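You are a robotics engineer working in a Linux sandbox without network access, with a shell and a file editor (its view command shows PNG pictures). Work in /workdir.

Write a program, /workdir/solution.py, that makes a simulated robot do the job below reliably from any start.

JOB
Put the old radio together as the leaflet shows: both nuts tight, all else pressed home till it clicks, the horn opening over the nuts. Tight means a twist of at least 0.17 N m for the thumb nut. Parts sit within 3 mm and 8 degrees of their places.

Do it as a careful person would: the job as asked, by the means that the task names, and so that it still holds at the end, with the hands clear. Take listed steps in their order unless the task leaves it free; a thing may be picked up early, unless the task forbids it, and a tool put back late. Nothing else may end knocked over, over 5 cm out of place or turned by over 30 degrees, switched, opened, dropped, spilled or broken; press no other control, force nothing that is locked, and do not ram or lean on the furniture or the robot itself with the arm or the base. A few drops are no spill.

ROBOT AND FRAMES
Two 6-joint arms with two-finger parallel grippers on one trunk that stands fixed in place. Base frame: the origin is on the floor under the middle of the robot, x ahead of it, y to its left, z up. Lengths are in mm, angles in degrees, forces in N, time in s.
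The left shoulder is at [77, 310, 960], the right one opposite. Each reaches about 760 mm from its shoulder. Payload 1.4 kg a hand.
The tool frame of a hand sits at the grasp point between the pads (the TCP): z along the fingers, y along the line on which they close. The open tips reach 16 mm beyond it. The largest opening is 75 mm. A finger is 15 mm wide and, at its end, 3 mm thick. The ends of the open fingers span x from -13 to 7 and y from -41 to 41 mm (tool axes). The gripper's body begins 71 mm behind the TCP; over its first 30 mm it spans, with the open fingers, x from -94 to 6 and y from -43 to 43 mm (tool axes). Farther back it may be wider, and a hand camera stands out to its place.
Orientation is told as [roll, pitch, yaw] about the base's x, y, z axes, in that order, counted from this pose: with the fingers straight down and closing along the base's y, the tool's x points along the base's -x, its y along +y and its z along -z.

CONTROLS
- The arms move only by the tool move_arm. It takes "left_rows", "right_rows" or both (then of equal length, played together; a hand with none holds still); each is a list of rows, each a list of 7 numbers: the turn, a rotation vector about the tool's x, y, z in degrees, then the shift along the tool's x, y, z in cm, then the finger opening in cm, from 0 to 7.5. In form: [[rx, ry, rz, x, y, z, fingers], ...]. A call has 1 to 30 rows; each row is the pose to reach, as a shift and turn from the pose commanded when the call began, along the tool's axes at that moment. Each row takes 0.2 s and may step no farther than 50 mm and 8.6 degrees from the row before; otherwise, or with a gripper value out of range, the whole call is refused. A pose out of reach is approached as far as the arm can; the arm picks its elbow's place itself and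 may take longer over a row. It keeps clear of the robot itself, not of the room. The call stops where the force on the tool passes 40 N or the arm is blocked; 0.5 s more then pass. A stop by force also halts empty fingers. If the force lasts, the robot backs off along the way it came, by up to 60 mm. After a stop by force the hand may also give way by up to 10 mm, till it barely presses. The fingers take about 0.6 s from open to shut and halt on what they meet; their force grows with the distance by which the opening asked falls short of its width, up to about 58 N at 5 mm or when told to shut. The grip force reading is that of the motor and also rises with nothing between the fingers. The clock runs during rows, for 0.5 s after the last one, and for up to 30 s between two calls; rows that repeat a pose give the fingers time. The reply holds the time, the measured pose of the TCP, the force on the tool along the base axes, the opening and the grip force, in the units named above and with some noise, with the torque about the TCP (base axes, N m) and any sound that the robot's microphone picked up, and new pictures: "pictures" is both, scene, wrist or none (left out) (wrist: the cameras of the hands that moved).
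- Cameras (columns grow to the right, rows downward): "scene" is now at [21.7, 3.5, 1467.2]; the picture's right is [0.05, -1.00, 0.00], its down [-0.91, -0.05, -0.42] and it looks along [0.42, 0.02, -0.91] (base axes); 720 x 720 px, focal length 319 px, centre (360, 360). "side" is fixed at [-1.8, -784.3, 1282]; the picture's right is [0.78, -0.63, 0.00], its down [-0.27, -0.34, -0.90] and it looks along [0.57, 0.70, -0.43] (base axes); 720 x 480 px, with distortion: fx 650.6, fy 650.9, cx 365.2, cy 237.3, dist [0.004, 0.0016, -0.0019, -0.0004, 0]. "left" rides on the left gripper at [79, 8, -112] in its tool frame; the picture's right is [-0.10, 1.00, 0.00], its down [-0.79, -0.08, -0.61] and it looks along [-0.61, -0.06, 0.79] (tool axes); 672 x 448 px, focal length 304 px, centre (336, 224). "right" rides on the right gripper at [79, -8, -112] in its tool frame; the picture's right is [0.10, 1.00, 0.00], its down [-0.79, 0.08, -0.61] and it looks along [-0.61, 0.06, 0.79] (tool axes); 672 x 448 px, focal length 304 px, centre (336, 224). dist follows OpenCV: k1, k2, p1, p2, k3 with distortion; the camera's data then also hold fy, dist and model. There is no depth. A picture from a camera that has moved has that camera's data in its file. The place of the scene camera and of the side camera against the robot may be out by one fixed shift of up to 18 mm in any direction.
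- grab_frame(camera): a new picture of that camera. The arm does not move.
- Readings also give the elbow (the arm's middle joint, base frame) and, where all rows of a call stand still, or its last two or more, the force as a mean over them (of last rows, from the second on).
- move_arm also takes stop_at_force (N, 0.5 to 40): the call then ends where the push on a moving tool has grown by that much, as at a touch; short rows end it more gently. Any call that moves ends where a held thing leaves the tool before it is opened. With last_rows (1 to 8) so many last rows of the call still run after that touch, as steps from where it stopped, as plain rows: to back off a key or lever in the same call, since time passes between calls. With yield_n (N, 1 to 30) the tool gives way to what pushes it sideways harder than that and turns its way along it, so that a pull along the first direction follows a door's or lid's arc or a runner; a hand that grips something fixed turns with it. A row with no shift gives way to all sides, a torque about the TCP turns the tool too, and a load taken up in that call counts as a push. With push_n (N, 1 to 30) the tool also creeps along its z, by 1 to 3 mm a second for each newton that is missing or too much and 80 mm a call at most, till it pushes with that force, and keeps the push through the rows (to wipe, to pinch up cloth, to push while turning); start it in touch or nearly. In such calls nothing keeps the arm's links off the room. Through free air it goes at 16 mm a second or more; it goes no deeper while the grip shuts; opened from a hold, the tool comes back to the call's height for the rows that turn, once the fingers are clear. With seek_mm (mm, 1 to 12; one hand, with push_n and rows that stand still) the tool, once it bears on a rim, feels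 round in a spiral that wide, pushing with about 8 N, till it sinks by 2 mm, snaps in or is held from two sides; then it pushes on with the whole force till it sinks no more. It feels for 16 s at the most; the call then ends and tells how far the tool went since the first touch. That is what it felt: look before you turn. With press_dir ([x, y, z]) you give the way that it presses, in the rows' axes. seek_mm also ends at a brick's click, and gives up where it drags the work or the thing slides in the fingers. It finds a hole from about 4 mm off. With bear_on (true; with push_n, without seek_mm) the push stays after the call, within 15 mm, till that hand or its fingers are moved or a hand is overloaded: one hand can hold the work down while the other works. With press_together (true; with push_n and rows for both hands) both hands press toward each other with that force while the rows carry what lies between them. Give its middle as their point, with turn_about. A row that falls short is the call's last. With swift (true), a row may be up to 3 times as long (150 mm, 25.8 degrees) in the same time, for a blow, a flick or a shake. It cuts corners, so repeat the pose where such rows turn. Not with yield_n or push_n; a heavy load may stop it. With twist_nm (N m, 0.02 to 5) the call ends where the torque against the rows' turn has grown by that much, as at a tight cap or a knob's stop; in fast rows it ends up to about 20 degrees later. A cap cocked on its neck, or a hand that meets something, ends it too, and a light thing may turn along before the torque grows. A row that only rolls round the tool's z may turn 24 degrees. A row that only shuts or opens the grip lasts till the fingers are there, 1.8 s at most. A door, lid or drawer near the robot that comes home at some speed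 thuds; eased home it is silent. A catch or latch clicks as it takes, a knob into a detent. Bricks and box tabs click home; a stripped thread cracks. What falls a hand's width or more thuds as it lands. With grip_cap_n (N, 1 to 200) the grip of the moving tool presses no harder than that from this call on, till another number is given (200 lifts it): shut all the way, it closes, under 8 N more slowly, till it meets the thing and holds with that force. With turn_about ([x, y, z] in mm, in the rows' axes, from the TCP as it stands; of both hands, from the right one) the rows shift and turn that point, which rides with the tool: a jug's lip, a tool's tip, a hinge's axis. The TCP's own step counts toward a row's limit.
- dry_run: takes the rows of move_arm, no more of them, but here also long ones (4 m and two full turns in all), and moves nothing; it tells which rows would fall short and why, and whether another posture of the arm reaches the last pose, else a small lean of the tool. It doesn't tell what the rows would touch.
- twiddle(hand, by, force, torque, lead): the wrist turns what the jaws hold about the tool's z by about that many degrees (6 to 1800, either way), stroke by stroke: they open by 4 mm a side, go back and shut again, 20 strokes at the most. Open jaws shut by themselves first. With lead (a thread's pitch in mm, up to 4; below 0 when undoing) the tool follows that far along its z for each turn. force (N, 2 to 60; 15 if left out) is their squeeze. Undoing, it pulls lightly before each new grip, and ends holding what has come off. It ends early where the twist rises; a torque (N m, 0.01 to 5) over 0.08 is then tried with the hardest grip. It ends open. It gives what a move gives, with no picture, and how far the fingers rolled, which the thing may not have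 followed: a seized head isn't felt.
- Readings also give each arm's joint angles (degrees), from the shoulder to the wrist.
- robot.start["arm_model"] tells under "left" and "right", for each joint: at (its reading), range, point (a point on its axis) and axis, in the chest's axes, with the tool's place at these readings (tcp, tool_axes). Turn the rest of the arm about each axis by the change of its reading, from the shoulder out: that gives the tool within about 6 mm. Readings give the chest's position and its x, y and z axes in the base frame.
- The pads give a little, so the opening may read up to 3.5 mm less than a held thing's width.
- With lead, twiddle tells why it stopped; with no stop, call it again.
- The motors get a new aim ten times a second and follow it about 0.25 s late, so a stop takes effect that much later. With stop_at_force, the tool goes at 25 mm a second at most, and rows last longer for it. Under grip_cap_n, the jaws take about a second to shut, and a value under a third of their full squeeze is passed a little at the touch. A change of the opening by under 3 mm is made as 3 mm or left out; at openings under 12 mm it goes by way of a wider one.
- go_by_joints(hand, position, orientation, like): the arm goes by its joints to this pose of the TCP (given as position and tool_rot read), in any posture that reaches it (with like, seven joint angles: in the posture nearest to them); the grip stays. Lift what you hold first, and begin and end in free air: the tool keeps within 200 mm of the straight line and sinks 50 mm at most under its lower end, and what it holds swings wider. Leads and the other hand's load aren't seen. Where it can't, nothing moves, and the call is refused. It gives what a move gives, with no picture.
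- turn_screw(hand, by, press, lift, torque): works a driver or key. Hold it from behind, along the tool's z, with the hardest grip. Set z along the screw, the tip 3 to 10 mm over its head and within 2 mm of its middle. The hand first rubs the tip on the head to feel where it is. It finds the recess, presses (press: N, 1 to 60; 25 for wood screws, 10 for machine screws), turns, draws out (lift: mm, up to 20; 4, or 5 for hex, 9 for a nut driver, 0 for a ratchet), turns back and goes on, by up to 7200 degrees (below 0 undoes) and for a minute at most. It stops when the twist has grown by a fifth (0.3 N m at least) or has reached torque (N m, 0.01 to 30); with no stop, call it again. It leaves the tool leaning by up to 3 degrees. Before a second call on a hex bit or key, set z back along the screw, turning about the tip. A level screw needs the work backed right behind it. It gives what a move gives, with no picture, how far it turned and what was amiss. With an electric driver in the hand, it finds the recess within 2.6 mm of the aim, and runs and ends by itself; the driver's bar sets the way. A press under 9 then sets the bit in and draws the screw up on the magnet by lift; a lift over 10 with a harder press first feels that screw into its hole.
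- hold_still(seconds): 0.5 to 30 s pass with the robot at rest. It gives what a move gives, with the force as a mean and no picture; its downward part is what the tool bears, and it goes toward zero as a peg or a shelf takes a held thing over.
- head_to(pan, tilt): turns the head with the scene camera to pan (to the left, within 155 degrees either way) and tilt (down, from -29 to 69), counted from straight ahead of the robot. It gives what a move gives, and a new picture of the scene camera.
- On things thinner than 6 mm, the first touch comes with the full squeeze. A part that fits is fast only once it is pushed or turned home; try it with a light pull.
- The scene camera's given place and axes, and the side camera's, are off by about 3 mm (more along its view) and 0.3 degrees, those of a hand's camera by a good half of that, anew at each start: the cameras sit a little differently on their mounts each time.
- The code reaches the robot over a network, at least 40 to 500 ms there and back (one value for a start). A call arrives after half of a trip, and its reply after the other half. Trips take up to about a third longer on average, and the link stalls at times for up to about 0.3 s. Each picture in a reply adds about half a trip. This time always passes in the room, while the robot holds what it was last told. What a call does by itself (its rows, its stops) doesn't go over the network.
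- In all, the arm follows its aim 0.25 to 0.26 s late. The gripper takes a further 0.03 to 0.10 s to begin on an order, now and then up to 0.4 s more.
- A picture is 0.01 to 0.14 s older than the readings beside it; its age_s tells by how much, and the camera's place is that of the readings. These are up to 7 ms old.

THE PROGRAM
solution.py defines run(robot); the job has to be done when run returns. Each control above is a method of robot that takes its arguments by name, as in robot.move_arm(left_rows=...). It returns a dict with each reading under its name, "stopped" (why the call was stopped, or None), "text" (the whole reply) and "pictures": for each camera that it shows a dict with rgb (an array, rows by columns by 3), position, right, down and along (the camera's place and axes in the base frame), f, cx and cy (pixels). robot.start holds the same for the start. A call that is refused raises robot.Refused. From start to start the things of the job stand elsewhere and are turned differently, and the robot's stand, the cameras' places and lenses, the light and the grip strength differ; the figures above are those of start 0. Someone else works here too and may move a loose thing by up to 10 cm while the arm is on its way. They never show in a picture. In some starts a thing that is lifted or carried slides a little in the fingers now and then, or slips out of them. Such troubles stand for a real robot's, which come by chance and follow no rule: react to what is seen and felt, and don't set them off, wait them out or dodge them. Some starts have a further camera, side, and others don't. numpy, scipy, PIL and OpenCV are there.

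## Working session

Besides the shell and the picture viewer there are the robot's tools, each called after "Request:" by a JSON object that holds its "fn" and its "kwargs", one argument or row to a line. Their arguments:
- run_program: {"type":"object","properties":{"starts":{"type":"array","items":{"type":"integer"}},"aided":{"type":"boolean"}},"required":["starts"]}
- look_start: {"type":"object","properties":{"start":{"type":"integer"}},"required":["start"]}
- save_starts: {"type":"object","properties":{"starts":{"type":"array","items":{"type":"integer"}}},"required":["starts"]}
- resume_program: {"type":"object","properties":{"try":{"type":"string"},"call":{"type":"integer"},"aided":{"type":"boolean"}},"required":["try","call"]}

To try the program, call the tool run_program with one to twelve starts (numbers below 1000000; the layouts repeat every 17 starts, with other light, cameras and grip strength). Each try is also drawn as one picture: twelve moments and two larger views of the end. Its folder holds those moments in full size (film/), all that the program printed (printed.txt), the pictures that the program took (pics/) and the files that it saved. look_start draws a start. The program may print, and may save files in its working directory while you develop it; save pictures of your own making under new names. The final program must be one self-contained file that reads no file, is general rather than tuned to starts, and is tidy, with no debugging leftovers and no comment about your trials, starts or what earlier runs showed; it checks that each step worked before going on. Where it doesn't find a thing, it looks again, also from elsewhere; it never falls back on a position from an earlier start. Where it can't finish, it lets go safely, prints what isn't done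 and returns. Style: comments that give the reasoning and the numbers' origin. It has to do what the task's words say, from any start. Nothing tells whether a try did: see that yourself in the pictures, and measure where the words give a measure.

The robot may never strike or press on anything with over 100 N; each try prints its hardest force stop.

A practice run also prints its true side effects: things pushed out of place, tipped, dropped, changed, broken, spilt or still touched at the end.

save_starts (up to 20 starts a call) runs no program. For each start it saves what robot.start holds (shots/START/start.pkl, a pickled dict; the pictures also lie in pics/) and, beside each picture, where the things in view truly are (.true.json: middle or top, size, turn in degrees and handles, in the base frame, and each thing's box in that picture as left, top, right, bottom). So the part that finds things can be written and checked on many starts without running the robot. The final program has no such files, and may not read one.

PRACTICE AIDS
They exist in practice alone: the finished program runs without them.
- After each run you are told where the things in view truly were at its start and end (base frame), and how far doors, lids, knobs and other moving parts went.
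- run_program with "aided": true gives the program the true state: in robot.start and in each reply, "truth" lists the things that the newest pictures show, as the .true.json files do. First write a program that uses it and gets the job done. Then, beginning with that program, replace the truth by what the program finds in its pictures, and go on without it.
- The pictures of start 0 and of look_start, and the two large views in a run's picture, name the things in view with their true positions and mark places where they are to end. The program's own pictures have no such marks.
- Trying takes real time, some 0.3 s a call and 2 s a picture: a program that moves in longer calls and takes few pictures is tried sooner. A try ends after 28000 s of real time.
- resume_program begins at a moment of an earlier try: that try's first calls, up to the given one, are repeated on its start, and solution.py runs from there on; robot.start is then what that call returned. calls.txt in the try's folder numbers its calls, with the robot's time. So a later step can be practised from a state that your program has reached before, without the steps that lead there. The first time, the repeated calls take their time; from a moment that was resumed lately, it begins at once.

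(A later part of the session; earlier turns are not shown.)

```bash
cd /workdir; cat src/f_plan.py
```

```text
# ---------------------------------------------------------------------------------------------
# Planning: which hand takes a part how, whether it has to be laid down on the way, and by which
# route the arm goes. Costs are in no unit; laying a part down and taking it again counts 5.
# ---------------------------------------------------------------------------------------------

# The fingers open this much wider than the part, come from this far back along their own line,
# and a part is lifted or lowered straight by this much.
ROOM, STAND_OFF, LIFT = 14, 55, 35
# To let go of a part that sits in its place, less will do.
RELEASE = 6

# One carry of a thing: by which arm and grip, from which pose to which, and whether that is its seat.
Move = namedtuple("Move", "thing arm grip start end final")


def keep_sound_grips(kind):
    """Drops the grips in which, or on the way to which, the hand meets the part elsewhere."""
    def room(gaps, back):
        centres = carry(kind.grips @ shift(-back * Z), hand_at(gaps))
        near = kind.shape.quick_distance(centres.reshape(-1, 3)).reshape(centres.shape[:2])
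        return (near - HAND_BALLS[:, 3]).min(1)

    sound = room(kind.widths + 1, 0) > -0.6
    for back in range(0, STAND_OFF, 9):
        sound &= room(kind.widths + ROOM, back) > 2.5
    kind.grips, kind.widths, kind.costs = kind.grips[sound], kind.widths[sound], kind.costs[sound]


for _kind in set(PARTS):
    keep_sound_grips(_kind)


def squared(kind, T):
    """The same pose of a round part, spun so that its y axis is level if it lies."""
    if not kind.round or abs(T[2, 2]) > 0.9:
        return T
    return T @ turn(Z, np.degrees(np.arctan2(T[2, 1], T[2, 0])))


def reach_cost(arm, tools, back=STAND_OFF):
    """How hard it is for the arm to be at these poses, above them and back from them."""
    slack = np.min([arm.slack(arm.joints(T))
                    for T in (tools, shift(LIFT * Z) @ tools, tools @ shift(-back * Z))], 0)
    return np.where(slack > 0, 2.5 * np.exp(-np.maximum(slack, 0) / 6), np.inf)


def room_cost(bench, arm, thing, tools, widths, room, back, table_grace):
    """How near the hand comes to other things at these poses and on its way there and back."""
    stages = [(tools @ shift(-way * Z), widths + room, way / 8) for way in back * np.r_[0, 0.2, 0.5, 1]]
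    stages += [(shift(way * Z) @ tools, widths, way / 8) for way in (0, LIFT / 2, LIFT)]
    near = np.min([bench.clearance(*arm.balls(arm.joints(T), gap), thing, table_grace) - spare
                   for T, gap, spare in stages], 0)
    return np.where(near > 1, 8 / np.maximum(near, 1), np.inf)


def table_grips(kind, T, level):
    """The spins and grips by which a part that lies like T can be taken, with their costs."""
    spins, grips = grid(range(len(kind.spins)), range(len(kind.grips))).astype(int).T
    tools = T @ kind.spins[spins] @ kind.grips[grips]
    some = tools[:, 2, 2] < 0.2
    spins, grips, tools = spins[some], grips[some], tools[some]
    heights = carry(tools, hand_at(kind.widths[grips] + ROOM))[..., 2] - HAND_BALLS[:, 3] - level
    height, camera = heights.min(1), carry(tools, (79, 0, -112))[:, 2] - level
    # Pads that close aslant shove the part, and a camera near the table sees depths badly.
    costs = (np.minimum((tools[:, 2, 1] / 0.2) ** 2, 2.5) + np.maximum(90 - camera, 0) / 40
             + 4 / np.maximum(height, 1))
    return spins[height > 1], grips[height > 1], costs[height > 1]


class Stop:
    """A pose at which a part is taken or left, and for each hand and grip the best way to."""

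    def __init__(self, T, grip_count):
        self.T, self.checked = T, False
        self.costs, self.spins = np.full((2, grip_count), np.inf), np.zeros((2, grip_count), int)

    def note(self, hand, spins, grips, costs):
        self.costs[hand] = np.inf
        order = np.argsort(-costs)
        self.costs[hand, grips[order]], self.spins[hand, grips[order]] = costs[order], spins[order]


class Planner:
    def __init__(self, bench, arms):
        self.bench, self.arms, self.random = bench, arms, np.random.default_rng(0)

    def weigh(self, arm, thing, T, spins, grips, costs, room=ROOM, back=STAND_OFF):
        tools = T @ thing.kind.spins[spins] @ thing.kind.grips[grips]
        costs = costs + reach_cost(arm, tools, back)
        some = np.isfinite(costs)
        if some.any():
            costs[some] += room_cost(self.bench, arm, thing, tools[some],
                                     thing.kind.widths[grips[some]], room, back, 30 * (room == ROOM))
        return costs

    def on_table(self, thing, T):
        kind = thing.kind
        stop = Stop(squared(kind, T), len(kind.grips))
        spins, grips, costs = table_grips(kind, stop.T, self.bench.level(carry(T, kind.shape.middle)))
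        for hand, arm in enumerate(self.arms):
            stop.note(hand, spins, grips, self.weigh(arm, thing, stop.T, spins, grips, costs))
        stop.checked = True
        return stop

    def at_seat(self, thing, T):
        kind = thing.kind
        stop = Stop(T, len(kind.grips))
        spins, grips = grid(range(len(kind.spins)), range(len(kind.grips))).astype(int).T
        # The camera has to see the panel from above.
        camera = carry(T @ kind.spins[spins] @ kind.grips[grips], (79, 0, -112))[:, 2]
        camera = camera - self.bench.cabinet[2, 3]
        base = kind.costs[grips] + np.where(camera > 15, np.maximum(70 - camera, 0) / 30, np.inf)
        for hand, arm in enumerate(self.arms):
            if kind is NUT:
                costs = self.weigh(arm, thing, T, spins, grips, base, RELEASE, 0)
                costs = stroke_costs(costs.reshape(len(kind.spins), -1)).ravel()
            else:
                costs = self.weigh(arm, thing, T, spins, grips, base, RELEASE, 30)
                # The joints need room to wind up for the push, and the less of that the better.
                some = np.isfinite(costs)
                q = arm.joints(T @ kind.spins[spins[some]] @ kind.grips[grips[some]])
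                wound = arm.wound(q, 8 if kind is LINK else 24)
                costs[some] += np.abs(wound - q).max(1) / 20 + np.maximum(-arm.slack(wound), 0)
            stop.note(hand, spins, grips, costs)
        return stop

    def spare_places(self, thing, away_from):
        """Stops on the free table, weighed by reach alone as yet."""
        bench, kind, stops = self.bench, thing.kind, []
        spots = grid(range(250, int(bench.wall), 40), range(-560, 561, 40), [bench.table])
        spots = spots[bench.inland(spots) > 45]
        if away_from:
            spots = spots[np.linalg.norm(spots - away_from.middle, axis=1) > 110 + kind.shape.radius]
        for rest in kind.rests[:kind.usual]:
            poses = (shift(spots)[:, None] @ kind.lying((0, 0, 0), 20, [rest])).reshape(-1, 4, 4)
            poses = poses @ inv(rest) @ squared(kind, rest)
            outline = kind.shape.sparse[::len(kind.shape.sparse) // 40 + 1]
            room = bench.clearance(carry(poses, outline), 0, thing, table_grace=99)
            poses, room = poses[room > 16], room[room > 16]
            spins, grips, base = table_grips(kind, squared(kind, rest), 0)
            least = np.full(len(kind.grips), np.inf)
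            np.minimum.at(least, grips, base)
            spins, grips, base = [a[base < least[grips] + 0.3] for a in (spins, grips, base)]
            tools = poses[:, None] @ (kind.spins[spins] @ kind.grips[grips])
            new = [Stop(T, len(kind.grips)) for T in poses]
            for hand, arm in enumerate(self.arms):
                costs = base + reach_cost(arm, tools) + 30 / room[:, None]
                for stop, row in zip(new, costs):
                    stop.note(hand, spins, grips, row)
            stops += new
        return stops

    def next_move(self, thing, shunned, away_from=None):
        """The first move of the cheapest way to the thing's seat, or None.

        shunned:   an extra cost for each hand and grip, for those that went wrong before.
        away_from: another thing; this one is then only to be moved out of that one's way.
        """
        seat = self.bench.cabinet @ SEATS[self.bench.things.index(thing)]
        first, last = self.on_table(thing, thing.T), self.at_seat(thing, seat)
        take, fit = first.costs + shunned, last.costs + shunned
        best, target = take + fit + (np.inf if away_from else 0), last
        stops = self.spare_places(thing, away_from) if best.min() > 9 and take.min() < np.inf else []
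        if stops:
            costs = np.array([stop.costs for stop in stops])
            for _ in range(200):
                # What it costs from each spare place on, directly or by way of one more.
                direct = (costs + fit).min((1, 2))
                onward = 5 + (costs + direct[:, None, None]).min(0)
                rest = np.minimum(direct, (costs + onward).min((1, 2)))
                total = take + 5 + costs + rest[:, None, None]
                k = total.min((1, 2)).argmin()
                if total[k].min() >= best.min():
                    break
                used = [k]
                if rest[k] < direct[k]:
                    hand, grip = np.unravel_index((costs[k] + onward).argmin(), onward.shape)
                    used.append((costs[:, hand, grip] + direct).argmin())
                if all(stops[i].checked for i in used):
                    best, target = total[k], stops[k]
                    break
                for i in used:
                    if not stops[i].checked:
                        stops[i] = self.on_table(thing, stops[i].T)
                        costs[i] = np.maximum(costs[i], stops[i].costs)
        if not np.isfinite(best.min()):
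            return None
        hand, grip = np.unravel_index(best.argmin(), best.shape)
        spins = thing.kind.spins
        TRACE("plan", thing, hand, grip, best.min(), take[hand, grip], target.costs[hand, grip], target is last)
        return Move(thing, self.arms[hand], grip, first.T @ spins[first.spins[hand, grip]],
                    target.T @ spins[target.spins[hand, grip]], target is last)

    def hindrances(self, thing):
        """The neighbours without which the thing would be much easier to take, the worst first."""
        costs, now = {}, self.on_table(thing, thing.T).costs.min()
        for other in self.bench.neighbours(thing, 90):
            if other.kind is not HOLDER:
                T, other.T = other.T, None
                costs[other] = self.on_table(thing, thing.T).costs.min()
                other.T = T
        return sorted([other for other in costs if costs[other] < now - 5 or now == np.inf], key=costs.get)

    def route(self, arm, goal, spare=0):
        """Joint angles on a clear way to `goal`: the straight one, bent as little as needs be."""
        start = arm.q
        share = (1 - np.cos(np.linspace(0, np.pi, 36))) / 2
        straight = start + share[:, None] * (goal - start)
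        waves = np.sin(np.pi * np.outer(share, (1, 2, 3))) / (1, 2, 4)

        def shortfall(paths):
            centres, radii = arm.balls(paths, arm.gap, arm.held is not None)
            room = self.bench.clearance(centres, radii + spare, arm.held)
            gone = np.linalg.norm(centres - centres[:, :1], axis=-1).max(-1)
            left = np.linalg.norm(centres - centres[:, -1:], axis=-1).max(-1)
            # Near its ends the way need not be freer than they are.
            wanted = np.minimum(np.minimum(room[:, :1] + 0.12 * gone, room[:, -1:] + 0.12 * left), 24)
            slack = arm.slack(paths)
            tight = np.minimum(np.minimum(slack[:, :1], slack[:, -1:]), 2) - slack
            return np.maximum(wanted - 2 - room, 0).max(1) + np.maximum(tight, 0).max(1)

        bend, worst = np.zeros((3, 6)), shortfall(straight[None])[0]
        for attempt in range(25):
            if worst == 0:
                break
            bends = bend + self.random.normal(0, 1, (16, 3, 6)) * (4, 5, 5, 6, 6, 8)
            if attempt == 0:
                # Drawing back the shoulder and raising the forearm lifts the hand.
                bends[:] = 0
                bends[:, 0, 1:4] = grid((0, -6, -14, -26), (0, -6, -14, -26)) @ [[1, 0, 0.5], [0, 1, -0.5]]
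            short = shortfall(straight + waves @ bends)
            k = np.argmin(short + 0.01 * np.abs(bends).sum((1, 2)))
            if short[k] < worst:
                bend, worst = bends[k], short[k]
        if worst > 6:
            raise Setback("no clear way for the arm")
        return straight + waves @ bend


def stroke_costs(costs):
    """For a nut the costs by spin and grip go by how far the hand can then turn it clockwise."""
    free, run = np.isfinite(costs), np.zeros(costs.shape)
    worst, going = np.where(free, costs, 0), free
    for steps in range(1, 10):
        going = going & np.roll(free, steps, 0)
        run, worst = run + going, np.where(going, np.maximum(worst, np.roll(costs, steps, 0)), worst)
    return np.where(run >= 3, 0.3 * worst + 16 / np.maximum(run, 1), np.inf)
```

```bash
cd /workdir; cat src/g_work.py
```

```text
# ---------------------------------------------------------------------------------------------
# The work.
# ---------------------------------------------------------------------------------------------

# A part finds its hole from a good mm off, and the cameras aim about as well. So it is tried at
# the points of a honeycomb round the aim, the nearest first.
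SPOTS = np.vstack([(0, 0)] + [
    radius * carry(turn(Z, first + np.array([0, 180, 60, 240, 120, 300])), X)[:, :2]
    for radius, first in ((1.7, 0), (2.9, 30), (3.4, 0))])
# It hovers this far over the rim and is sent this far past it.
HOVER, PLUNGE = 3, 8.5
# A part is given up after so many setbacks.
PATIENCE = 7


class Worker:
    def __init__(self, robot):
        self.robot, self.bench = robot, Bench()
        self.arms = [Arm(robot, "left"), Arm(robot, "right")]
        self.planner = Planner(self.bench, self.arms)

    # ----- Getting ready

    def get_ready(self):
        for arm in self.arms:
            # The hands start high above the table and only draw farther off.
            arm.travel(np.linspace(arm.q, arm.parked, 30))
        for pan, tilt in [(0, 56), (0, 45), (15, 62), (-15, 62)]:
            picture = self.robot.head_to(pan=pan, tilt=tilt)["pictures"]["scene"]
            if self.bench.first_sight(picture):
                break
        else:
            raise Setback("the cabinet is not to be seen")
        self.bench.survey(picture)
        TRACE("survey", self.bench, picture)
        for arm in self.arms:
            self.calibrate(arm)

    def viewpoints(self, arm, centre, nearest, farthest, aside=0):
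        """Joint angles, well clear of everything, at which the hand's camera looks at `centre`.

        Gives also by how many degrees each line of sight slants.
        """
        yaw, tilt, lean, aside, far = self.planner.random.uniform(
            (-130, -60, -30, -aside, nearest), (130, 40, 30, aside, farthest), (3000, 5)).T
        tools = turn(Z, yaw) @ turn(Y, tilt) @ turn(X, lean) @ FINGERS_DOWN
        # It is to show 18 degrees off the picture's middle, where the fingers do not hide it.
        sight = carry(tools, carry(turn(Y, -20), Z))
        tools[:, :3, 3] = (centre + np.outer(aside, Y) - sight * far[:, None]
                           - carry(tools, arm.mount[:3, 3]))
        q, slant = arm.joints(tools), angle(sight, -Z)
        some = (arm.slack(q) > 8) & (slant < 60)
        centres, radii = arm.balls(q[some], 75)
        some[some] = self.bench.clearance(centres, radii + 20) > 20
        return q[some], slant[some]

    def calibrate(self, arm):
        """Finds the joints' offsets and the camera's seat from views of the cabinet."""
        bench, sightings = self.bench, []
        views = self.viewpoints(arm, bench.cabinet[:3, 3], 220, 340, 80)[0]
        # The task's figures: joints up to 6 degrees off, the head camera up to 18 mm, a hand's
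        # camera about 2 mm and 0.2 degrees. Play and sag blur each view by 0.15 degrees, 0.7 mm.
        spread, start = np.repeat([3.0, 12, 2, 0.2], (6, 3, 3, 3)), arm.errors.copy()
        blur = np.diag(np.repeat([0.15, 0.7], 3) ** 2)

        def miss(errors, q, camera):
            off = inv(arm.camera(q, errors)) @ camera
            return np.concatenate([turn_of(off), off[..., :3, 3]], -1)

        def misses(errors):
            return np.concatenate([(errors - start) / spread] + [
                root @ miss(errors, q, camera) for q, camera, root in sightings])

        unsure = np.diag(spread ** 2)
        for _ in range(min(16, len(views))):
            slopes = np.stack([miss(arm.errors + 0.1 * step, views, arm.camera(views)) / 0.1
                               for step in np.eye(15)], -1)
            doubts = slopes @ unsure @ np.swapaxes(slopes, 1, 2)
            # The view that tells the most is next, if it is not far to go.
            k = np.argmax(np.linalg.slogdet(doubts + blur)[1] - np.abs(views - arm.q).max(1) / 60)
            goal, views = views[k], np.delete(views, k, 0)
            degrees = np.clip(2 * np.sqrt(np.diag(doubts[k])[:3].max()), 0.6, 4.5)
            try:
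                self.go(arm, goal, spare=5 * degrees)
            except Setback:
                continue
            view = bench.look(arm)
            T, found, weight = bench.find_cabinet(view, arm, degrees)
            TRACE("calibration", view, CABINET, T, found, degrees)
            if found > 0.7:
                root = np.linalg.inv(np.linalg.cholesky(np.linalg.inv(weight) + blur))
                sightings.append((arm.q, bench.cabinet @ inv(T) @ view.T, root))
                solution = least_squares(misses, arm.errors, loss="soft_l1", f_scale=2)
                arm.errors, unsure = solution.x, np.linalg.inv(solution.jac.T @ solution.jac)
                TRACE("errors", arm, solution.fun[15:])
            if len(sightings) == 7:
                return
        if len(sightings) < 4:
            raise Setback(f"the {arm.name} hand's camera does not find the cabinet")

    # ----- Moving

    def go(self, arm, goal, spare=0):
        """Takes the arm through free air to these joint angles, with the other out of the way."""
        for other in self.arms:
            if other is not arm:
                self.park(other)
        if arm.slack(goal) < -3:
            raise Setback("it is out of reach")
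        if not arm.travel(self.planner.route(arm, goal, spare)):
            raise Setback("the arm was stopped on its way")

    def park(self, arm):
        if np.abs(arm.q - arm.parked).max() > 3:
            if not arm.travel(self.planner.route(arm, arm.parked)):
                raise Setback("the arm was stopped on its way back")

    @staticmethod
    def edge_along(arm, way):
        """Shifts the hand by `way`, or by as much of it as is within reach."""
        path = arm.joints(line(arm.tool(), shift(way) @ arm.tool(), 4))
        some = np.logical_and.accumulate(arm.slack(path) > min(-3, arm.slack(arm.q) - 1))
        if some.any():
            arm.travel(path[some], 0.4)

    # ----- Finding

    def survey(self):
        for arm in self.arms:
            self.park(arm)
        picture = self.robot.grab_frame(camera="scene")["pictures"]["scene"]
        self.bench.survey(picture)
        TRACE("survey", self.bench, picture)

    def look_at(self, point, far):
        """A steep view of a point from about so far off, by the hand better placed for it."""
        best = (np.inf, None, None)
        for arm in self.arms:
            views, slants = self.viewpoints(arm, point, far - 20, far + 30)
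            costs = slants / 12 + np.abs(views - arm.q).max(1) / 50 - arm.side * point[1] / 200
            if len(views) and costs.min() < best[0]:
                best = (costs.min(), arm, views[costs.argmin()])
        _, arm, goal = best
        if arm is None:
            raise Setback("no hand's camera gets a view of it")
        self.go(arm, goal)
        return arm, self.bench.look(arm)

    def inspect(self, thing):
        """Takes a close look at a thing and its neighbours. Tells whether it is really there."""
        arm, view = self.look_at(thing.middle, 195 + 1.2 * thing.kind.shape.radius)
        for other in self.bench.neighbours(thing, 45):
            self.bench.find_loose(view, arm, other, True)
        return self.bench.find_loose(view, arm, thing, True)

    def look_around(self, thing):
        """Seeks a thing with the hands' cameras, which see behind what the head's cannot."""
        for x, y in grid((40, -160), (0, 300, -300)):
            try:
                view = self.look_at(self.bench.cabinet[:3, 3] + (x, y, -PANEL_HEIGHT), 330)[1]
            except Setback:
                continue
            self.bench.find_things(view, [thing])
            if thing.T is not None:
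                return

    def locate(self, thing):
        """Makes sure where a thing lies now: someone may have moved it, or it may have fallen."""
        for attempt in range(5):
            self.survey()
            if thing.T is None:
                self.look_around(thing)
            if thing.T is None:
                if not thing.mistakes:
                    break
                thing.mistakes = []
            elif self.inspect(thing):
                return
            else:
                # The first miss may mean that it has been moved only just now.
                thing.mistakes += [thing.middle] * (attempt > 0)
                thing.T = None
        raise Setback("it is not to be found")

    # ----- Taking and laying down

    def take(self, move):
        bench, arm, thing, kind = self.bench, move.arm, move.thing, move.thing.kind
        width, grip = kind.widths[move.grip], kind.grips[move.grip]
        thing.T, arm.gap = move.start, width + ROOM
        self.go(arm, arm.joints(move.start @ grip @ shift(-STAND_OFF * Z)))
        if not bench.find_loose(bench.look(arm), arm, thing, False):
            raise Setback("it is not where it was")
        aim = thing.T @ grip
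        TRACE("take", thing, inv(move.start @ grip) @ aim)
        # The joints' play swallows small corrections, so a poor arrival is made again from 12 mm.
        for back in (0.6 * STAND_OFF, 12):
            ran = arm.straight(aim @ shift(-back * Z), aim)
            off = inv(arm.tool()) @ aim
            TRACE("at grip", thing, off)
            if not ran or np.linalg.norm(off[:3, 3] * (1, 0.5, 1)) < 1.5:
                break
        if not ran or np.linalg.norm(off[:3, 3] * (1, 0.5, 1)) > 3.5:
            raise Setback("the fingers met something")
        arm.fingers(0)
        TRACE("gripped", arm, thing, width)
        if not -5 < arm.opening - width < 3:
            arm.fingers(width + ROOM)
            raise Setback("the fingers did not close on it as they should")
        # The pads bring it to their middle and square to them; the rest of the miss remains.
        arm.anchor = arm.grip = shift(off[:3, 3] * (1, 0, 1)) @ turn(Y, turn_of(off)[1]) @ inv(grip)
        arm.held, arm.taken, thing.T = thing, (thing.T, arm.tool()), None
        self.edge_along(arm, LIFT * Z)
        self.check_hold(arm)

    def check_hold(self, arm):
        """Looks how the part sits in the hand. Gives the view."""
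        if not arm.loaded:
            raise Setback("it slipped out of the fingers")
        view = self.bench.look(arm)
        self.bench.find_held(view, arm)
        return view

    def lay_down(self, arm, end, planned):
        """Lays the held part at `end`. `planned` is the tool's pose for that if it has not slid."""
        bench, thing = self.bench, arm.held
        self.go(arm, arm.joints(shift(LIFT * Z) @ planned))
        self.check_hold(arm)
        level, tool = bench.level(carry(end, thing.kind.shape.middle)), end @ inv(arm.grip)
        q = arm.joints(tool)
        if arm.slack(q) < -2 or bench.clearance(*arm.balls(q, arm.opening + ROOM)) < -2:
            # It has slid too far for that, and is let go of where it first touches.
            lowest = carry(planned @ arm.grip, thing.kind.shape.points)[:, 2].min()
            tool = shift(max(level - lowest, -2) * Z) @ planned
        # The table's height is known to some 1.5 mm.
        arm.straight(shift(-1.5 * Z) @ tool, speed=0.25, free=False)
        TRACE("laid", arm, arm.part @ inv(end), arm.command - arm.q)
        self.let_go(arm, ROOM)
        thing.T = end
        self.edge_along(arm, -STAND_OFF * arm.tool()[:3, 2])

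    @staticmethod
    def let_go(arm, room):
        arm.fingers(arm.opening + 2 + room)
        arm.held = None

    def recover(self):
        """After a setback: puts back what is held, and draws the hands off."""
        for arm in self.arms:
            if arm.loaded:
                self.edge_along(arm, LIFT * Z)
                self.lay_down(arm, *arm.taken)
            elif self.bench.clearance(*arm.balls(arm.q, arm.opening)) < 15:
                self.edge_along(arm, -STAND_OFF * arm.tool()[:3, 2])
            arm.held = None

    # ----- Fitting

    @staticmethod
    def dip(arm, seat, rim, spot, depth):
        """Brings the held part over its seat, `spot` beside it, and lowers it past the rim."""
        part, wrist = arm.part, arm.links(arm.q)[1]
        ahead = unit((seat[:3, 3] - wrist[:3, 3]) * (1, 1, 0))
        # A part that misses is swept ahead as the wrist folds, so it starts a little short.
        over = shift((spot[0] - 0.5) * ahead + spot[1] * np.cross(Z, ahead) + (rim + HOVER) * Z) @ seat
        # The swing joint has 2 mm of backlash, so it always comes in from the same side.
        aside = shift(3 * unit(np.cross(Z, seat[:3, 3] - arm.base))) @ over
        raised = shift(max(over[2, 3] - part[2, 3], 0) * Z) @ part
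        poses = [line(part, raised, 3), line(raised, aside, 3, 2), [aside], line(aside, over, 1.5), [over]]
        if depth:
            poses += [line(over, shift(-(HOVER + depth) * Z) @ over, 2)]
        path = arm.reaching(np.concatenate(poses) @ inv(arm.grip))
        if not arm.follow(np.vstack([path, path[-1]]), free=not depth):
            raise Setback("the hand was stopped over the seat")

    def line_up(self, arm, place, rim):
        """Brings the held part just over its place. Gives that place as the hand sees it."""
        for _ in range(4):
            cabinet = self.bench.find_socket(self.check_hold(arm), arm, place[:3, 3])
            if cabinet is None:
                raise Setback("its place is not to be seen")
            seat = cabinet @ place
            if arm.held.kind.round:
                # Only its axis matters, so the hand need not turn about that.
                seat = pose(swing(arm.part[:3, 2], seat[:3, 2])[:3, :3] @ arm.part[:3, :3], seat[:3, 3])
            miss = inv(shift((rim + HOVER) * Z) @ seat) @ arm.part
            TRACE("line up", arm, miss, inv(self.bench.cabinet) @ cabinet)
            q = arm.joints(shift(np.outer((0, rim), Z)) @ seat @ inv(arm.grip))
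            if self.bench.clearance(*arm.balls(q, arm.opening)).min() < -4:
                raise Setback("it sits so in the fingers that they would hit the radio")
            if np.linalg.norm(miss[:3, 3]) < 3 and np.linalg.norm(turn_of(miss)) < 2:
                break
            self.dip(arm, seat, rim, (0, 0), 0)
        return seat

    def thread(self, arm, place, rim):
        """Gets the held part into its hole or onto its pin. Gives its seat as it was felt."""
        for k, spot in enumerate(SPOTS):
            if k % 4 == 0:
                if k:
                    self.dip(arm, seat, rim, (0, 0), 0)
                seat = self.line_up(arm, place, rim)
                TRACE("lined up", self, arm, seat, k)
            self.dip(arm, seat, rim, spot, PLUNGE)
            TRACE("dip", arm, seat, rim, spot)
            # On the rim the readings still sink by a good third of the plunge, as the arm gives.
            if (arm.part - seat)[2, 3] < rim - 0.65 * PLUNGE:
                arm.bear(pose(seat[:3, :3], [*arm.part[:2, 3], max(seat[2, 3], arm.part[2, 3] - 6)]), 3)
                TRACE("light", arm, seat, rim, spot)
                if (arm.part - seat)[2, 3] < rim - 0.75 * PLUNGE:
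                    return pose(seat[:3, :3], [*arm.part[:2, 3], seat[2, 3]])
        raise Setback("it did not find its hole")

    @staticmethod
    def press_home(arm, seat, clicks):
        """Pushes harder and harder till it clicks. The task names 6 to 30 N."""
        for force in (6, 11, 16, 21, 26, 31, 36) if clicks else (6,):
            if "snap" in arm.heard or not arm.bear(seat, force):
                break
            TRACE("push", arm, seat, force)
            # A part that is held askew jams, so the hand gives way to the couple on it.
            seat = turn(2 * arm.couple(force), 1, seat[:3, 3]) @ seat
        for force in (3, 0):
            arm.bear(seat, force)
        TRACE("push", arm, seat, 0)
        if clicks and "snap" not in arm.heard:
            raise Setback("it did not click")

    def fit_in(self, move):
        bench, arm, thing = self.bench, move.arm, move.thing
        place, rim = inv(bench.cabinet) @ move.end, DEPTHS[bench.things.index(thing)]
        self.go(arm, arm.joints(shift((rim + 14) * Z) @ move.end @ thing.kind.grips[move.grip]))
        arm.heard = ""
        if thing.kind is NUT:
            self.screw_on(arm, place, rim)
        else:
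            self.press_home(arm, self.thread(arm, place, rim), clicks=thing.kind is not LINK)
            self.let_go(arm, RELEASE)
            self.edge_along(arm, -30 * arm.tool()[:3, 2])
        thing.place = place
        TRACE("fitted", self, arm, thing)

    def mount(self, thing):
        """Gets one part from wherever it lies into its place. Tells whether that worked."""
        shunned, setbacks = {kind: np.zeros((2, len(kind.grips))) for kind in PARTS}, 0
        for _ in range(16):
            move = None
            try:
                self.recover()
                self.locate(thing)
                for other in self.planner.hindrances(thing):
                    move = move or self.planner.next_move(other, shunned[other.kind], thing)
                move = move or self.planner.next_move(thing, shunned[thing.kind])
                if move is None:
                    raise Setback("no hand can take it as it lies")
                self.take(move)
                if move.final:
                    self.fit_in(move)
                    return True
                self.lay_down(move.arm, move.end, move.end @ move.thing.kind.grips[move.grip])
            except Setback as setback:
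                print(f"{thing.kind.name}: {setback}")
                TRACE("SETBACK", setback)
                setbacks += 1 if move else 3
                if setbacks > PATIENCE:
                    break
                if move:
                    # The next try is to differ from this one.
                    grips = move.thing.kind.grips
                    off = inv(grips[move.grip]) @ grips
                    unlike = np.linalg.norm(off[:, :3, 3], axis=1) / 20 + np.linalg.norm(turn_of(off), axis=1) / 25
                    shunned[move.thing.kind][self.arms.index(move.arm)] += 1.5 * np.exp(-unlike)
        return False
```

```bash
cd /workdir; cat src/z_debug.py dev/x5.py
```

```text
import os, pickle, time
np.set_printoptions(precision=1, suppress=True, linewidth=200)
_LOG = open("log.txt", "a")
_N = [0]


def say(*a):
    print("%6.1f" % (time.time() - _T0[0]), *a, file=_LOG, flush=True)


_T0 = [time.time()]


def _six(T):
    return "%s %s" % (T[:3, 3], turn_of(T))


def _overlay(view, items, name, text="", pad=25, size=(420, 320), flip=True):
    im = np.clip(view.rgb, 0, 255).astype(np.uint8)
    im[view.free == 0] = im[view.free == 0] * .75 + (0, 0, 40)
    uv = np.vstack([view.project(carry(T, s.edges(carry(inv(T), view.eye))[0]))[0] for s, T in items] + [np.zeros((0, 2))])
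    wh = np.array(im.shape[1::-1])
    uv = uv[((uv >= 0) & (uv < wh)).all(1)]
    lo, hi = (np.zeros(2, int), wh) if len(uv) == 0 else (np.clip(uv.min(0) - pad, 0, wh - 20).astype(int), (uv.max(0) + pad).astype(int))
    im = im[lo[1]:hi[1], lo[0]:hi[0]]
    k = min(size[0] / im.shape[1], size[1] / im.shape[0])
    im = cv2.resize(im, None, fx=k, fy=k, interpolation=cv2.INTER_CUBIC)
    for a in np.round((uv - lo + .5) * k - .5).astype(int):
        if 0 <= a[0] < im.shape[1] and 0 <= a[1] < im.shape[0]:
            im[a[1]:a[1] + 1 + (k > 2), a[0]:a[0] + 1 + (k > 2)] = (0, 255, 255)
    im = np.ascontiguousarray(im[::-1, ::-1] if flip else im)
    _N[0] += 1
    cv2.putText(im, "%d %s %s" % (_N[0], name, text), (3, 13), 0, .45, (255, 255, 0), 1, cv2.LINE_AA)
    os.makedirs("o", exist_ok=True)
    cv2.imwrite("o/%04d_%s.jpg" % (_N[0], name), im[:, :, ::-1], [1, 92])
    return "#%d" % _N[0]


def TRACE(what, *a):
    if what in ("socket", "loose", "held", "calibration", "seated"):
        text = " ".join("%.2f" % x for x in a[3:])
        say("  ", what, _overlay(a[0], [a[1:3]], what, text), text, a[2][:3, 3], "z", np.round(a[2][:3, 2], 2).tolist())
    elif what == "survey":
        view = View(a[1])
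        view.T = a[0].head_error @ view.T
        say(what, _overlay(view, a[0].standing(), what, size=(1100, 500), flip=False), "cabinet", _six(a[0].cabinet),
            [t.kind.name for t in a[0].things if t.T is None and t.place is None])
    elif what == "look":
        os.makedirs("looks", exist_ok=True)
        spy = a[1].robot
        pickle.dump(dict(_state(a[0], [a[1]]), hand=a[1].name, reply={k: v for k, v in a[1].reply.items() if k != "pictures"}, truth=spy.last.get("truth"),
                         picture=dict(spy.last["pictures"][a[1].name], rgb=cv2.imencode(".jpg", spy.last["pictures"][a[1].name]["rgb"][:, :, ::-1], [1, 98, cv2.IMWRITE_JPEG_SAMPLING_FACTOR, cv2.IMWRITE_JPEG_SAMPLING_FACTOR_444])[1])),
                    open("looks/%04d.pkl" % spy.n, "wb"))
        say("   look", spy.n)
    elif what in ("dip", "light", "push"):
        arm, seat, r = a[0], a[1], a[0].reply
        say("   ", what, a[2:] if what == "push" else a[3], "->", (arm.part - seat)[:3, 3] - (0 if what == "push" else a[2] * Z), "turn", turn_of(arm.part @ inv(seat)), "F", r[arm.name + "_ft_force"], "T", r[arm.name + "_wrist_torque"], "lag", arm.command - arm.q, arm.heard)
    elif what == "lined up":
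        say("  lined up: tilt %.0f" % angle(a[1].tool()[:3, 2], -Z), "eye", (inv(a[0].bench.cabinet) @ a[1].camera(a[1].q))[:3, 3] - (inv(a[0].bench.cabinet) @ a[2])[:3, 3], "gap", a[1].opening)
        if not a[3]:
            keep_state(a[0], "lined%d" % a[0].bench.things.index(a[1].held))
    elif what == "fitted":
        w, arm, thing = a
        view = w.bench.look(arm)
        cab = w.bench.find_socket(view, arm, thing.place[:3, 3])
        if cab is not None:
            seat = cab @ thing.place
            T, found, _ = view.fit(thing.kind.shape, seat, seat, (2, 2, 2, 2, 2, 4), (3, 3, 2, 2, 1, 1, 1))
            TRACE("seated", view, thing.kind.shape, T, found)
            say("FITTED", thing.kind.name, "rel", _six(inv(seat) @ T), "truth", _truth_off(w, thing))
        keep_state(w, "done%d" % w.bench.things.index(thing))
    elif what == "errors":
        say("  ", what, a[0].name, a[0].errors, "rms %.2f" % np.sqrt(np.mean(a[1] ** 2)))
    elif what == "plan":
        G = a[0].kind.grips[a[2]]
        say("PLAN", a[0].kind.name, "LR"[a[1]], "grip", a[2], "at", G[:3, 3], "z", np.round(G[:3, 2], 2).tolist(), "cost %.1f take %.1f put %.1f" % a[3:6], "final" if a[6] else "spare")
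    else:
        say(" ", what, *[_six(x) if isinstance(x, np.ndarray) and x.shape == (4, 4) else "%s gap %.1f" % (x.name, x.opening) if isinstance(x, Arm)
                         else x.kind.name if isinstance(x, Thing) else "%.2f" % x if isinstance(x, float) else x for x in a])


class Spy:
    """Logs every call and keeps the pictures' data."""

    def __init__(self, robot):
        self.robot, self.start, self.Refused, self.n, self.last = robot, robot.start, robot.Refused, 0, robot.start
        self.calls = open("replies.txt", "a")

    def __getattr__(self, name):
        def call(**kw):
            r = self.last = getattr(self.robot, name)(**kw)
            self.n += 1
            opts = {k: (len(v) if k.endswith("rows") and isinstance(v, list) else np.round(v, 2).tolist() if isinstance(v, list) else v) for k, v in kw.items()}
            print("=== %d %s %s\n%s" % (self.n, name, opts, r["text"]), file=self.calls, flush=True)
            if r.get("stopped"):
                say("  call", self.n, "STOPPED", r["stopped"])
            return r
        return call


def _state(bench, arms):
    return dict(bench={k: v for k, v in vars(bench).items() if k != "things"}, things=[(t.T, t.place) for t in bench.things],
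                arms=[dict(errors=a.errors, gap=a.gap, aim=a.aim, command=a.command, wood=a.wood, grip=a.grip, anchor=a.anchor, taken=a.taken, held=bench.things.index(a.held) if a.held else None) for a in arms])


def _truth_off(w, thing):
    word = thing.kind.name.split()[-1]
    truth = w.robot.last.get("truth") or []
    return [(t["centre"], t["yaw"], t["tilt"]) for t in truth if word in t["name"] and np.linalg.norm((np.array(t["centre"]) - (w.bench.cabinet @ thing.place)[:3, 3])[:2]) < 30]


def keep_state(w, name):
    pickle.dump(_state(w.bench, w.arms), open("state_%s.pkl" % name, "wb"))
    say("STATE", name, "call", w.robot.n)


def load_state(w, path):
    state = pickle.load(open(path, "rb"))
    vars(w.bench).update(state["bench"])
    for t, (T, place) in zip(w.bench.things, state["things"]):
        t.T, t.place = T, place
    for a, s in zip(w.arms, state["arms"]):
        vars(a).update(s, held=None if s["held"] is None else w.bench.things[s["held"]])

PATIENCE = 2


def nut_seen(w, arm, place, T):
    view = w.bench.look(arm)
    cab = w.bench.find_socket(view, arm, place[:3, 3])
    T, score = view.hunt(NUT.shape, T, T, (1, 1, 0.1, 1, 1, 2))
    T, found, _ = view.fit(NUT.shape, T, T, (1, 1, 0.1, 1, 1, 1), (1.5, 1, 1))
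    TRACE("seated", view, NUT.shape, T, found)
    truth = [(t["centre"], t["yaw"], t["tilt"]) for t in w.robot.last.get("truth", []) if "nut" in t["name"] and t["centre"][2] > 790]
    say("     nut seen", None if cab is None else (T - cab @ place)[:3, 3], "truth", truth)
    return T


def screw_on(self, arm, place, rim):
    b, thing = self.bench, arm.held
    angles = np.arange(0, -181, -5.)
    for k, spot in enumerate(SPOTS[:7]):
        if k % 4 == 0:
            if k:
                self.dip(arm, seat, rim + 1, (0, 0), 0)
            seat = self.line_up(arm, place, rim + 1)
            TRACE("lined up", self, arm, seat, k)
        self.dip(arm, seat, rim + 1, spot, 5)
        TRACE("dip", arm, seat, rim, spot)
    for k, spot in enumerate(SPOTS[:5]):
        self.dip(arm, seat, rim + 1, (0, 0), 0)
        seat = self.line_up(arm, place, rim + 1)
        self.dip(arm, seat, rim + 1, spot, 3)
        TRACE("dip", arm, seat, rim, spot)
        part = pose(seat[:3, :3], arm.part[:3, 3])
        q = arm.joints(shift(5 * Z) @ seat @ turn(Z, angles) @ inv(arm.grip))
        ok = (arm.slack(q) > 0) & (b.clearance(*arm.balls(q, 25), thing) > -1)
        span = -angles[np.argmin(np.r_[ok, False]) - 1]
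        n = int(np.ceil(span / 7.5))
        share = np.r_[0, np.cumsum(np.r_[0.5, np.ones(n - 1), 0.5])] / n
        arm.bear(part, 6)
        TRACE("push", arm, seat, 6)
        nut_seen(self, arm, place, arm.part)
        path = arm.joints(part @ turn(Z, -span * share) @ inv(arm.grip))
        arm.aim = path[-1]
        arm.play(arm.wound(np.vstack([path, path[-1]]), 6))
        TRACE("push", arm, seat, "turned", span)
        nut_seen(self, arm, place, arm.part)
        before = arm.part
        arm.straight(shift(6 * Z) @ arm.tool(), free=False)
        rose = (arm.part - before)[2, 3]
        TRACE("push", arm, seat, "pulled", rose)
        if rose < 3.8:
            break
        arm.travel(arm.joints(shift(7 * Z) @ part @ turn(Z, -span * share[::-1]) @ inv(arm.grip)), 0.9)
    else:
        raise Setback("nut does not bite")
    keep_state(self, "bitten%d" % b.things.index(thing))
    arm.straight(before @ inv(arm.grip), free=False)
    cap, tight = 14, 0
    n = int(np.ceil(span / 14))
    share = np.r_[0, np.cumsum(np.r_[0.5, np.ones(n - 1), 0.5])] / n
    for k in range(26):
        path = arm.joints(part @ turn(Z, -span * share) @ inv(arm.grip))
        high = arm.joints(shift(7 * Z) @ part @ turn(Z, -span * share) @ inv(arm.grip))[::-1]
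        arm.fingers(31)
        arm.follow(np.vstack([high[0], high, high[-1], path[0], path[0]]), swift=True)
        arm.fingers(0, grip_cap_n=cap)
        if arm.opening < 15:
            arm.fingers(31, grip_cap_n=200)
            raise Setback("nut gone")
        arm.follow(np.vstack([path, path[-1]]), free=False, swift=True)
        TRACE("push", arm, seat, "stroke", k, "twist %.2f" % arm.twist(part[:3, 3]), "grip %.0f" % arm.reply[arm.name + "_grasp_force"], arm.opening)
        T = nut_seen(self, arm, place, arm.part)
        part[2, 3] += 0.5 * (T[2, 3] - part[2, 3])
        if arm.reply[arm.name + "_wrist_torque"][2] > 0.13:
            tight += 1
            cap += 8
            if tight >= 4:
                break
    arm.play(np.tile(arm.q, (2, 1)), grip_cap_n=200)
    self.let_go(arm, RELEASE)
    self.edge_along(arm, -30 * arm.tool()[:3, 2])


Worker.screw_on = screw_on


def run(robot):
    w = Worker(Spy(robot))
    w.get_ready()
    keep_state(w, "ready")
    global PATIENCE
    for n, thing in enumerate(w.bench.things[:12]):
        if n == 2:
            continue
        PATIENCE = 0 if n == 1 else 2
        say("STEP", n, thing.kind.name)
        say("RESULT", n, w.mount(thing))
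    w.recover()
    w.survey()
```

```bash
cd /workdir; grep -n "STEP\|PLAN\|SETBACK\|RESULT\|FITTED\|STOPPED" runs/015_start0/log.txt | cut -c1-220
```

```text
46: 116.0 STEP 0 link
51: 132.7 PLAN link R grip 23 at [-0.   1.2 21.6] z [0.0, -0.34, -0.94] cost 2.3 take 1.3 put 1.0 final
77: 177.9 FITTED link rel [-0.4 -0.2 -0.2] [-0.3  0.2 -0.1] truth [([543.0, -158.0, 817.0], -90.0, 0)]
79: 177.9 RESULT 0 True
80: 177.9 STEP 1 thumb nut
84: 194.9 PLAN thumb nut R grip 16 at [-1.2  0.  21.1] z [0.34, -0.0, -0.94] cost 4.8 take 1.3 put 3.5 final
180: 463.9   SETBACK nut gone
181: 463.9 RESULT 1 False
182: 463.9 STEP 3 brown knob
191: 490.3 PLAN brown knob R grip 7 at [-2.8  0.  22.8] z [0.5, -0.0, -0.87] cost 3.0 take 1.2 put 1.8 final
222: 556.7 FITTED brown knob rel [ 2.3  0.2 -0.1] [-0.1 -1.4  0. ] truth [([547.0, -7.0, 816.0], 33.0, 0)]
224: 556.7 RESULT 3 True
225: 556.7 STEP 4 cream knob
233: 574.0 PLAN cream knob R grip 11 at [-1.2  0.  23.1] z [0.34, -0.0, -0.94] cost 2.6 take 1.0 put 1.6 final
270: 648.9 FITTED cream knob rel [-0.5 -0.2  1.6] [ 0.1 -1.4 -0. ] truth [([549.0, -72.0, 816.0], -179.0, 0)]
272: 648.9 RESULT 4 True
273: 648.9 STEP 5 red valve
281: 665.5 PLAN red valve R grip 43 at [-7.8  0.  82. ] z [0.94, -0.0, -0.34] cost 7.8 take 3.1 put 4.6 final
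295: 692.0   SETBACK its place is not to be seen
306: 721.5 PLAN red valve R grip 56 at [ 8.8 -0.  79.8] z [-0.87, 0.0, -0.5] cost 9.4 take 0.9 put 0.6 spare
323: 767.2 PLAN red valve L grip 14 at [-2.6  0.  52.1] z [0.64, -0.0, -0.77] cost 1.6 take 0.5 put 1.1 final
359: 856.3 FITTED red valve rel [-0.1  0.4  2.4] [-0.   0.9 -0. ] truth [([628.0, 96.0, 836.0], -171.0, 1)]
361: 856.3 RESULT 5 True
362: 856.3 STEP 6 silver valve
370: 873.5 PLAN silver valve L grip 56 at [ 8.8 -0.  79.8] z [-0.87, 0.0, -0.5] cost 10.3 take 0.7 put 0.6 spare
422: 981.6   SETBACK it is not to be found
423: 981.6 RESULT 6 False
424: 981.6 STEP 7 gold valve
435: 997.6 PLAN gold valve L grip 56 at [ 8.8 -0.  79.8] z [-0.87, 0.0, -0.5] cost 9.5 take 0.8 put 0.6 spare
453:1048.4 PLAN gold valve R grip 14 at [-2.6  0.  52.1] z [0.64, -0.0, -0.77] cost 1.8 take 0.5 put 1.3 final
497:1166.1 FITTED gold valve rel [-2.2 -0.4  3.6] [-0.3 -0.4 -0. ] truth [([630.0, -26.0, 836.0], -105.0, 4)]
499:1166.1 RESULT 7 True
500:1166.1 STEP 8 silver valve
545:1252.6   SETBACK it is not to be found
546:1252.6 RESULT 8 False
547:1252.6 STEP 9 green coil
558:1270.4 PLAN silver valve L grip 56 at [ 8.8 -0.  79.8] z [-0.87, 0.0, -0.5] cost 10.4 take 0.7 put 0.6 spare
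568:1288.8   call 379 STOPPED stopped in row 9 (left hand): the held thing left the tool; the commanded pose is now the measured one
569:1288.8   SETBACK the arm was stopped on its way
576:1303.0 PLAN silver valve L grip 76 at [ 9.1 -0.  12.2] z [-0.94, 0.0, -0.34] cost 11.4 take 1.1 put 1.0 spare
596:1346.1   SETBACK no hand can take it as it lies
597:1346.1 RESULT 9 False
598:1346.1 STEP 10 blue coil
612:1358.4   SETBACK no hand can take it as it lies
613:1358.4 RESULT 10 False
614:1358.4 STEP 11 horn
623:1378.2 PLAN horn R grip 354 at [-39.2   3.1 125.1] z [0.24, 0.91, -0.34] cost 19.2 take 3.8 put 1.7 spare
651:1428.4 PLAN horn R grip 544 at [-16.3   0.5 150.5] z [-0.5, -0.61, -0.61] cost 7.6 take 4.0 put 3.7 final
654:1435.7   SETBACK it is not where it was
668:1456.1 PLAN horn R grip 544 at [-16.3   0.5 150.5] z [-0.5, -0.61, -0.61] cost 10.9 take 5.8 put 3.7 final
674:1470.7   SETBACK the fingers did not close on it as they should
688:1494.0 PLAN horn R grip 544 at [-16.3   0.5 150.5] z [-0.5, -0.61, -0.61] cost 14.3 take 7.6 put 3.7 final
694:1510.0   SETBACK the fingers did not close on it as they should
695:1510.0 RESULT 11 False
```

```bash
cd /workdir; grep -n "STEP\|PLAN\|SETBACK\|RESULT\|FITTED\|STOPPED" runs/015_start8/log.txt | cut -c1-220
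```

```text
46: 120.0 STEP 0 link
55: 134.1 PLAN link R grip 23 at [-0.   1.2 21.6] z [0.0, -0.34, -0.94] cost 2.2 take 1.2 put 1.0 final
82: 188.6 FITTED link rel [-0.4 -0.3  0.1] [0.2 0.2 1. ] truth [([493.0, -108.0, 817.0], 91.0, 0)]
84: 188.6 RESULT 0 True
85: 188.6 STEP 1 thumb nut
91: 202.6 PLAN thumb nut R grip 16 at [-1.2  0.  21.1] z [0.34, -0.0, -0.94] cost 4.7 take 1.2 put 3.5 final
154: 374.5   SETBACK nut gone
155: 374.5 RESULT 1 False
156: 374.5 STEP 3 brown knob
165: 399.3 PLAN brown knob R grip 7 at [-2.8  0.  22.8] z [0.5, -0.0, -0.87] cost 3.1 take 1.2 put 1.8 final
198: 468.8 FITTED brown knob rel [1.9 0.1 0.3] [-0.  -1.4 -0. ] truth [([495.0, 44.0, 816.0], -31.0, 0)]
200: 468.8 RESULT 3 True
201: 468.8 STEP 4 cream knob
209: 483.4 PLAN cream knob R grip 11 at [-1.2  0.  23.1] z [0.34, -0.0, -0.94] cost 2.8 take 1.1 put 1.6 final
239: 551.5 FITTED cream knob rel [ 0.5 -0.1  1.3] [-0.1 -2.8 -0. ] truth [([497.0, -21.0, 816.0], 109.0, 0)]
241: 551.5 RESULT 4 True
242: 551.5 STEP 5 red valve
247: 567.3 PLAN red valve L grip 12 at [-3.5  0.  51. ] z [0.87, -0.0, -0.5] cost 4.1 take 1.6 put 2.6 final
306: 774.7   SETBACK it did not find its hole
314: 804.8 PLAN red valve L grip 44 at [-6.8  0.  83.2] z [0.87, -0.0, -0.5] cost 5.0 take 1.7 put 3.0 final
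376:1012.1   SETBACK it did not find its hole
386:1041.2 PLAN red valve L grip 43 at [-7.8  0.  82. ] z [0.94, -0.0, -0.34] cost 7.2 take 2.0 put 4.0 final
447:1251.6   SETBACK it did not find its hole
448:1251.6 RESULT 5 False
449:1251.6 STEP 6 silver valve
459:1282.0 PLAN gold valve L grip 56 at [ 8.8 -0.  79.8] z [-0.87, 0.0, -0.5] cost 9.1 take 0.7 put 0.9 spare
477:1324.9 PLAN silver valve L grip 77 at [ 9.2 -0.  10.6] z [-0.98, 0.0, -0.17] cost 15.3 take 5.4 put 1.0 spare
480:1334.0   SETBACK it is not where it was
487:1347.1 PLAN silver valve R grip 67 at [-9.1  0.   9.8] z [0.94, -0.0, 0.34] cost 14.5 take 3.7 put 1.2 spare
490:1352.7   SETBACK it is not where it was
497:1366.4 PLAN silver valve L grip 56 at [ 8.8 -0.  79.8] z [-0.87, 0.0, -0.5] cost 4.1 take 0.7 put 3.3 final
506:1385.2   call 351 STOPPED stopped in row 6 (left hand): the held thing left the tool; the commanded pose is now the measured one
507:1385.2   SETBACK the arm was stopped on its way
508:1385.2 RESULT 6 False
509:1385.2 STEP 7 gold valve
525:1406.9 PLAN gold valve L grip 14 at [-2.6  0.  52.1] z [0.64, -0.0, -0.77] cost 1.5 take 0.5 put 1.0 final
558:1484.0 FITTED gold valve rel [ 0.1 -0.   2.6] [-0.5  2.2 -0. ] truth [([580.0, 26.0, 836.0], -143.0, 1)]
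560:1484.0 RESULT 7 True
561:1484.0 STEP 8 silver valve
568:1500.0 PLAN silver valve L grip 56 at [ 8.8 -0.  79.8] z [-0.87, 0.0, -0.5] cost 9.3 take 0.7 put 0.9 spare
637:1606.1   SETBACK it is not to be found
638:1606.1 RESULT 8 False
639:1606.1 STEP 9 green coil
646:1616.7 PLAN green coil L grip 163 at [12.  -0.  53.2] z [-0.94, 0.0, -0.34] cost 5.9 take 3.5 put 2.4 final
687:1685.2 FITTED green coil rel [-1.6  0.  -2.2] [ 0.1  0.7 -0.6] truth [([494.0, 149.0, 831.0], 90.0, 0)]
689:1685.2 RESULT 9 True
690:1685.2 STEP 10 blue coil
700:1695.6 PLAN blue coil L grip 83 at [12. -0. 16.] z [-1.0, 0.0, -0.0] cost 16.3 take 3.0 put 1.7 spare
722:1734.1 PLAN blue coil L grip 77 at [-12.   0.  20.] z [1.0, -0.0, 0.0] cost 15.4 take 2.2 put 1.4 spare
728:1745.3   SETBACK the fingers did not close on it as they should
735:1759.6   SETBACK no hand can take it as it lies
736:1759.6 RESULT 10 False
737:1759.6 STEP 11 horn
746:1775.9 PLAN horn R grip 467 at [-39.6  -0.3 117.6] z [0.81, -0.47, -0.34] cost 16.2 take 2.9 put 0.9 spare
763:1821.5 PLAN horn R grip 534 at [-16.3   0.7 150.2] z [-0.5, -0.84, -0.22] cost 6.1 take 3.0 put 3.1 final
770:1837.5   SETBACK the fingers did not close on it as they should
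774:1853.1 PLAN horn R grip 544 at [-16.3   0.5 150.5] z [-0.5, -0.61, -0.61] cost 7.1 take 3.7 put 3.0 final
887:2092.3   SETBACK it did not find its hole
895:2127.8 PLAN horn R grip 535 at [-16.4   1.2 150.3] z [-0.34, -0.91, -0.24] cost 9.0 take 4.3 put 3.3 final
902:2141.7   SETBACK the fingers did not close on it as they should
903:2141.7 RESULT 11 False
```

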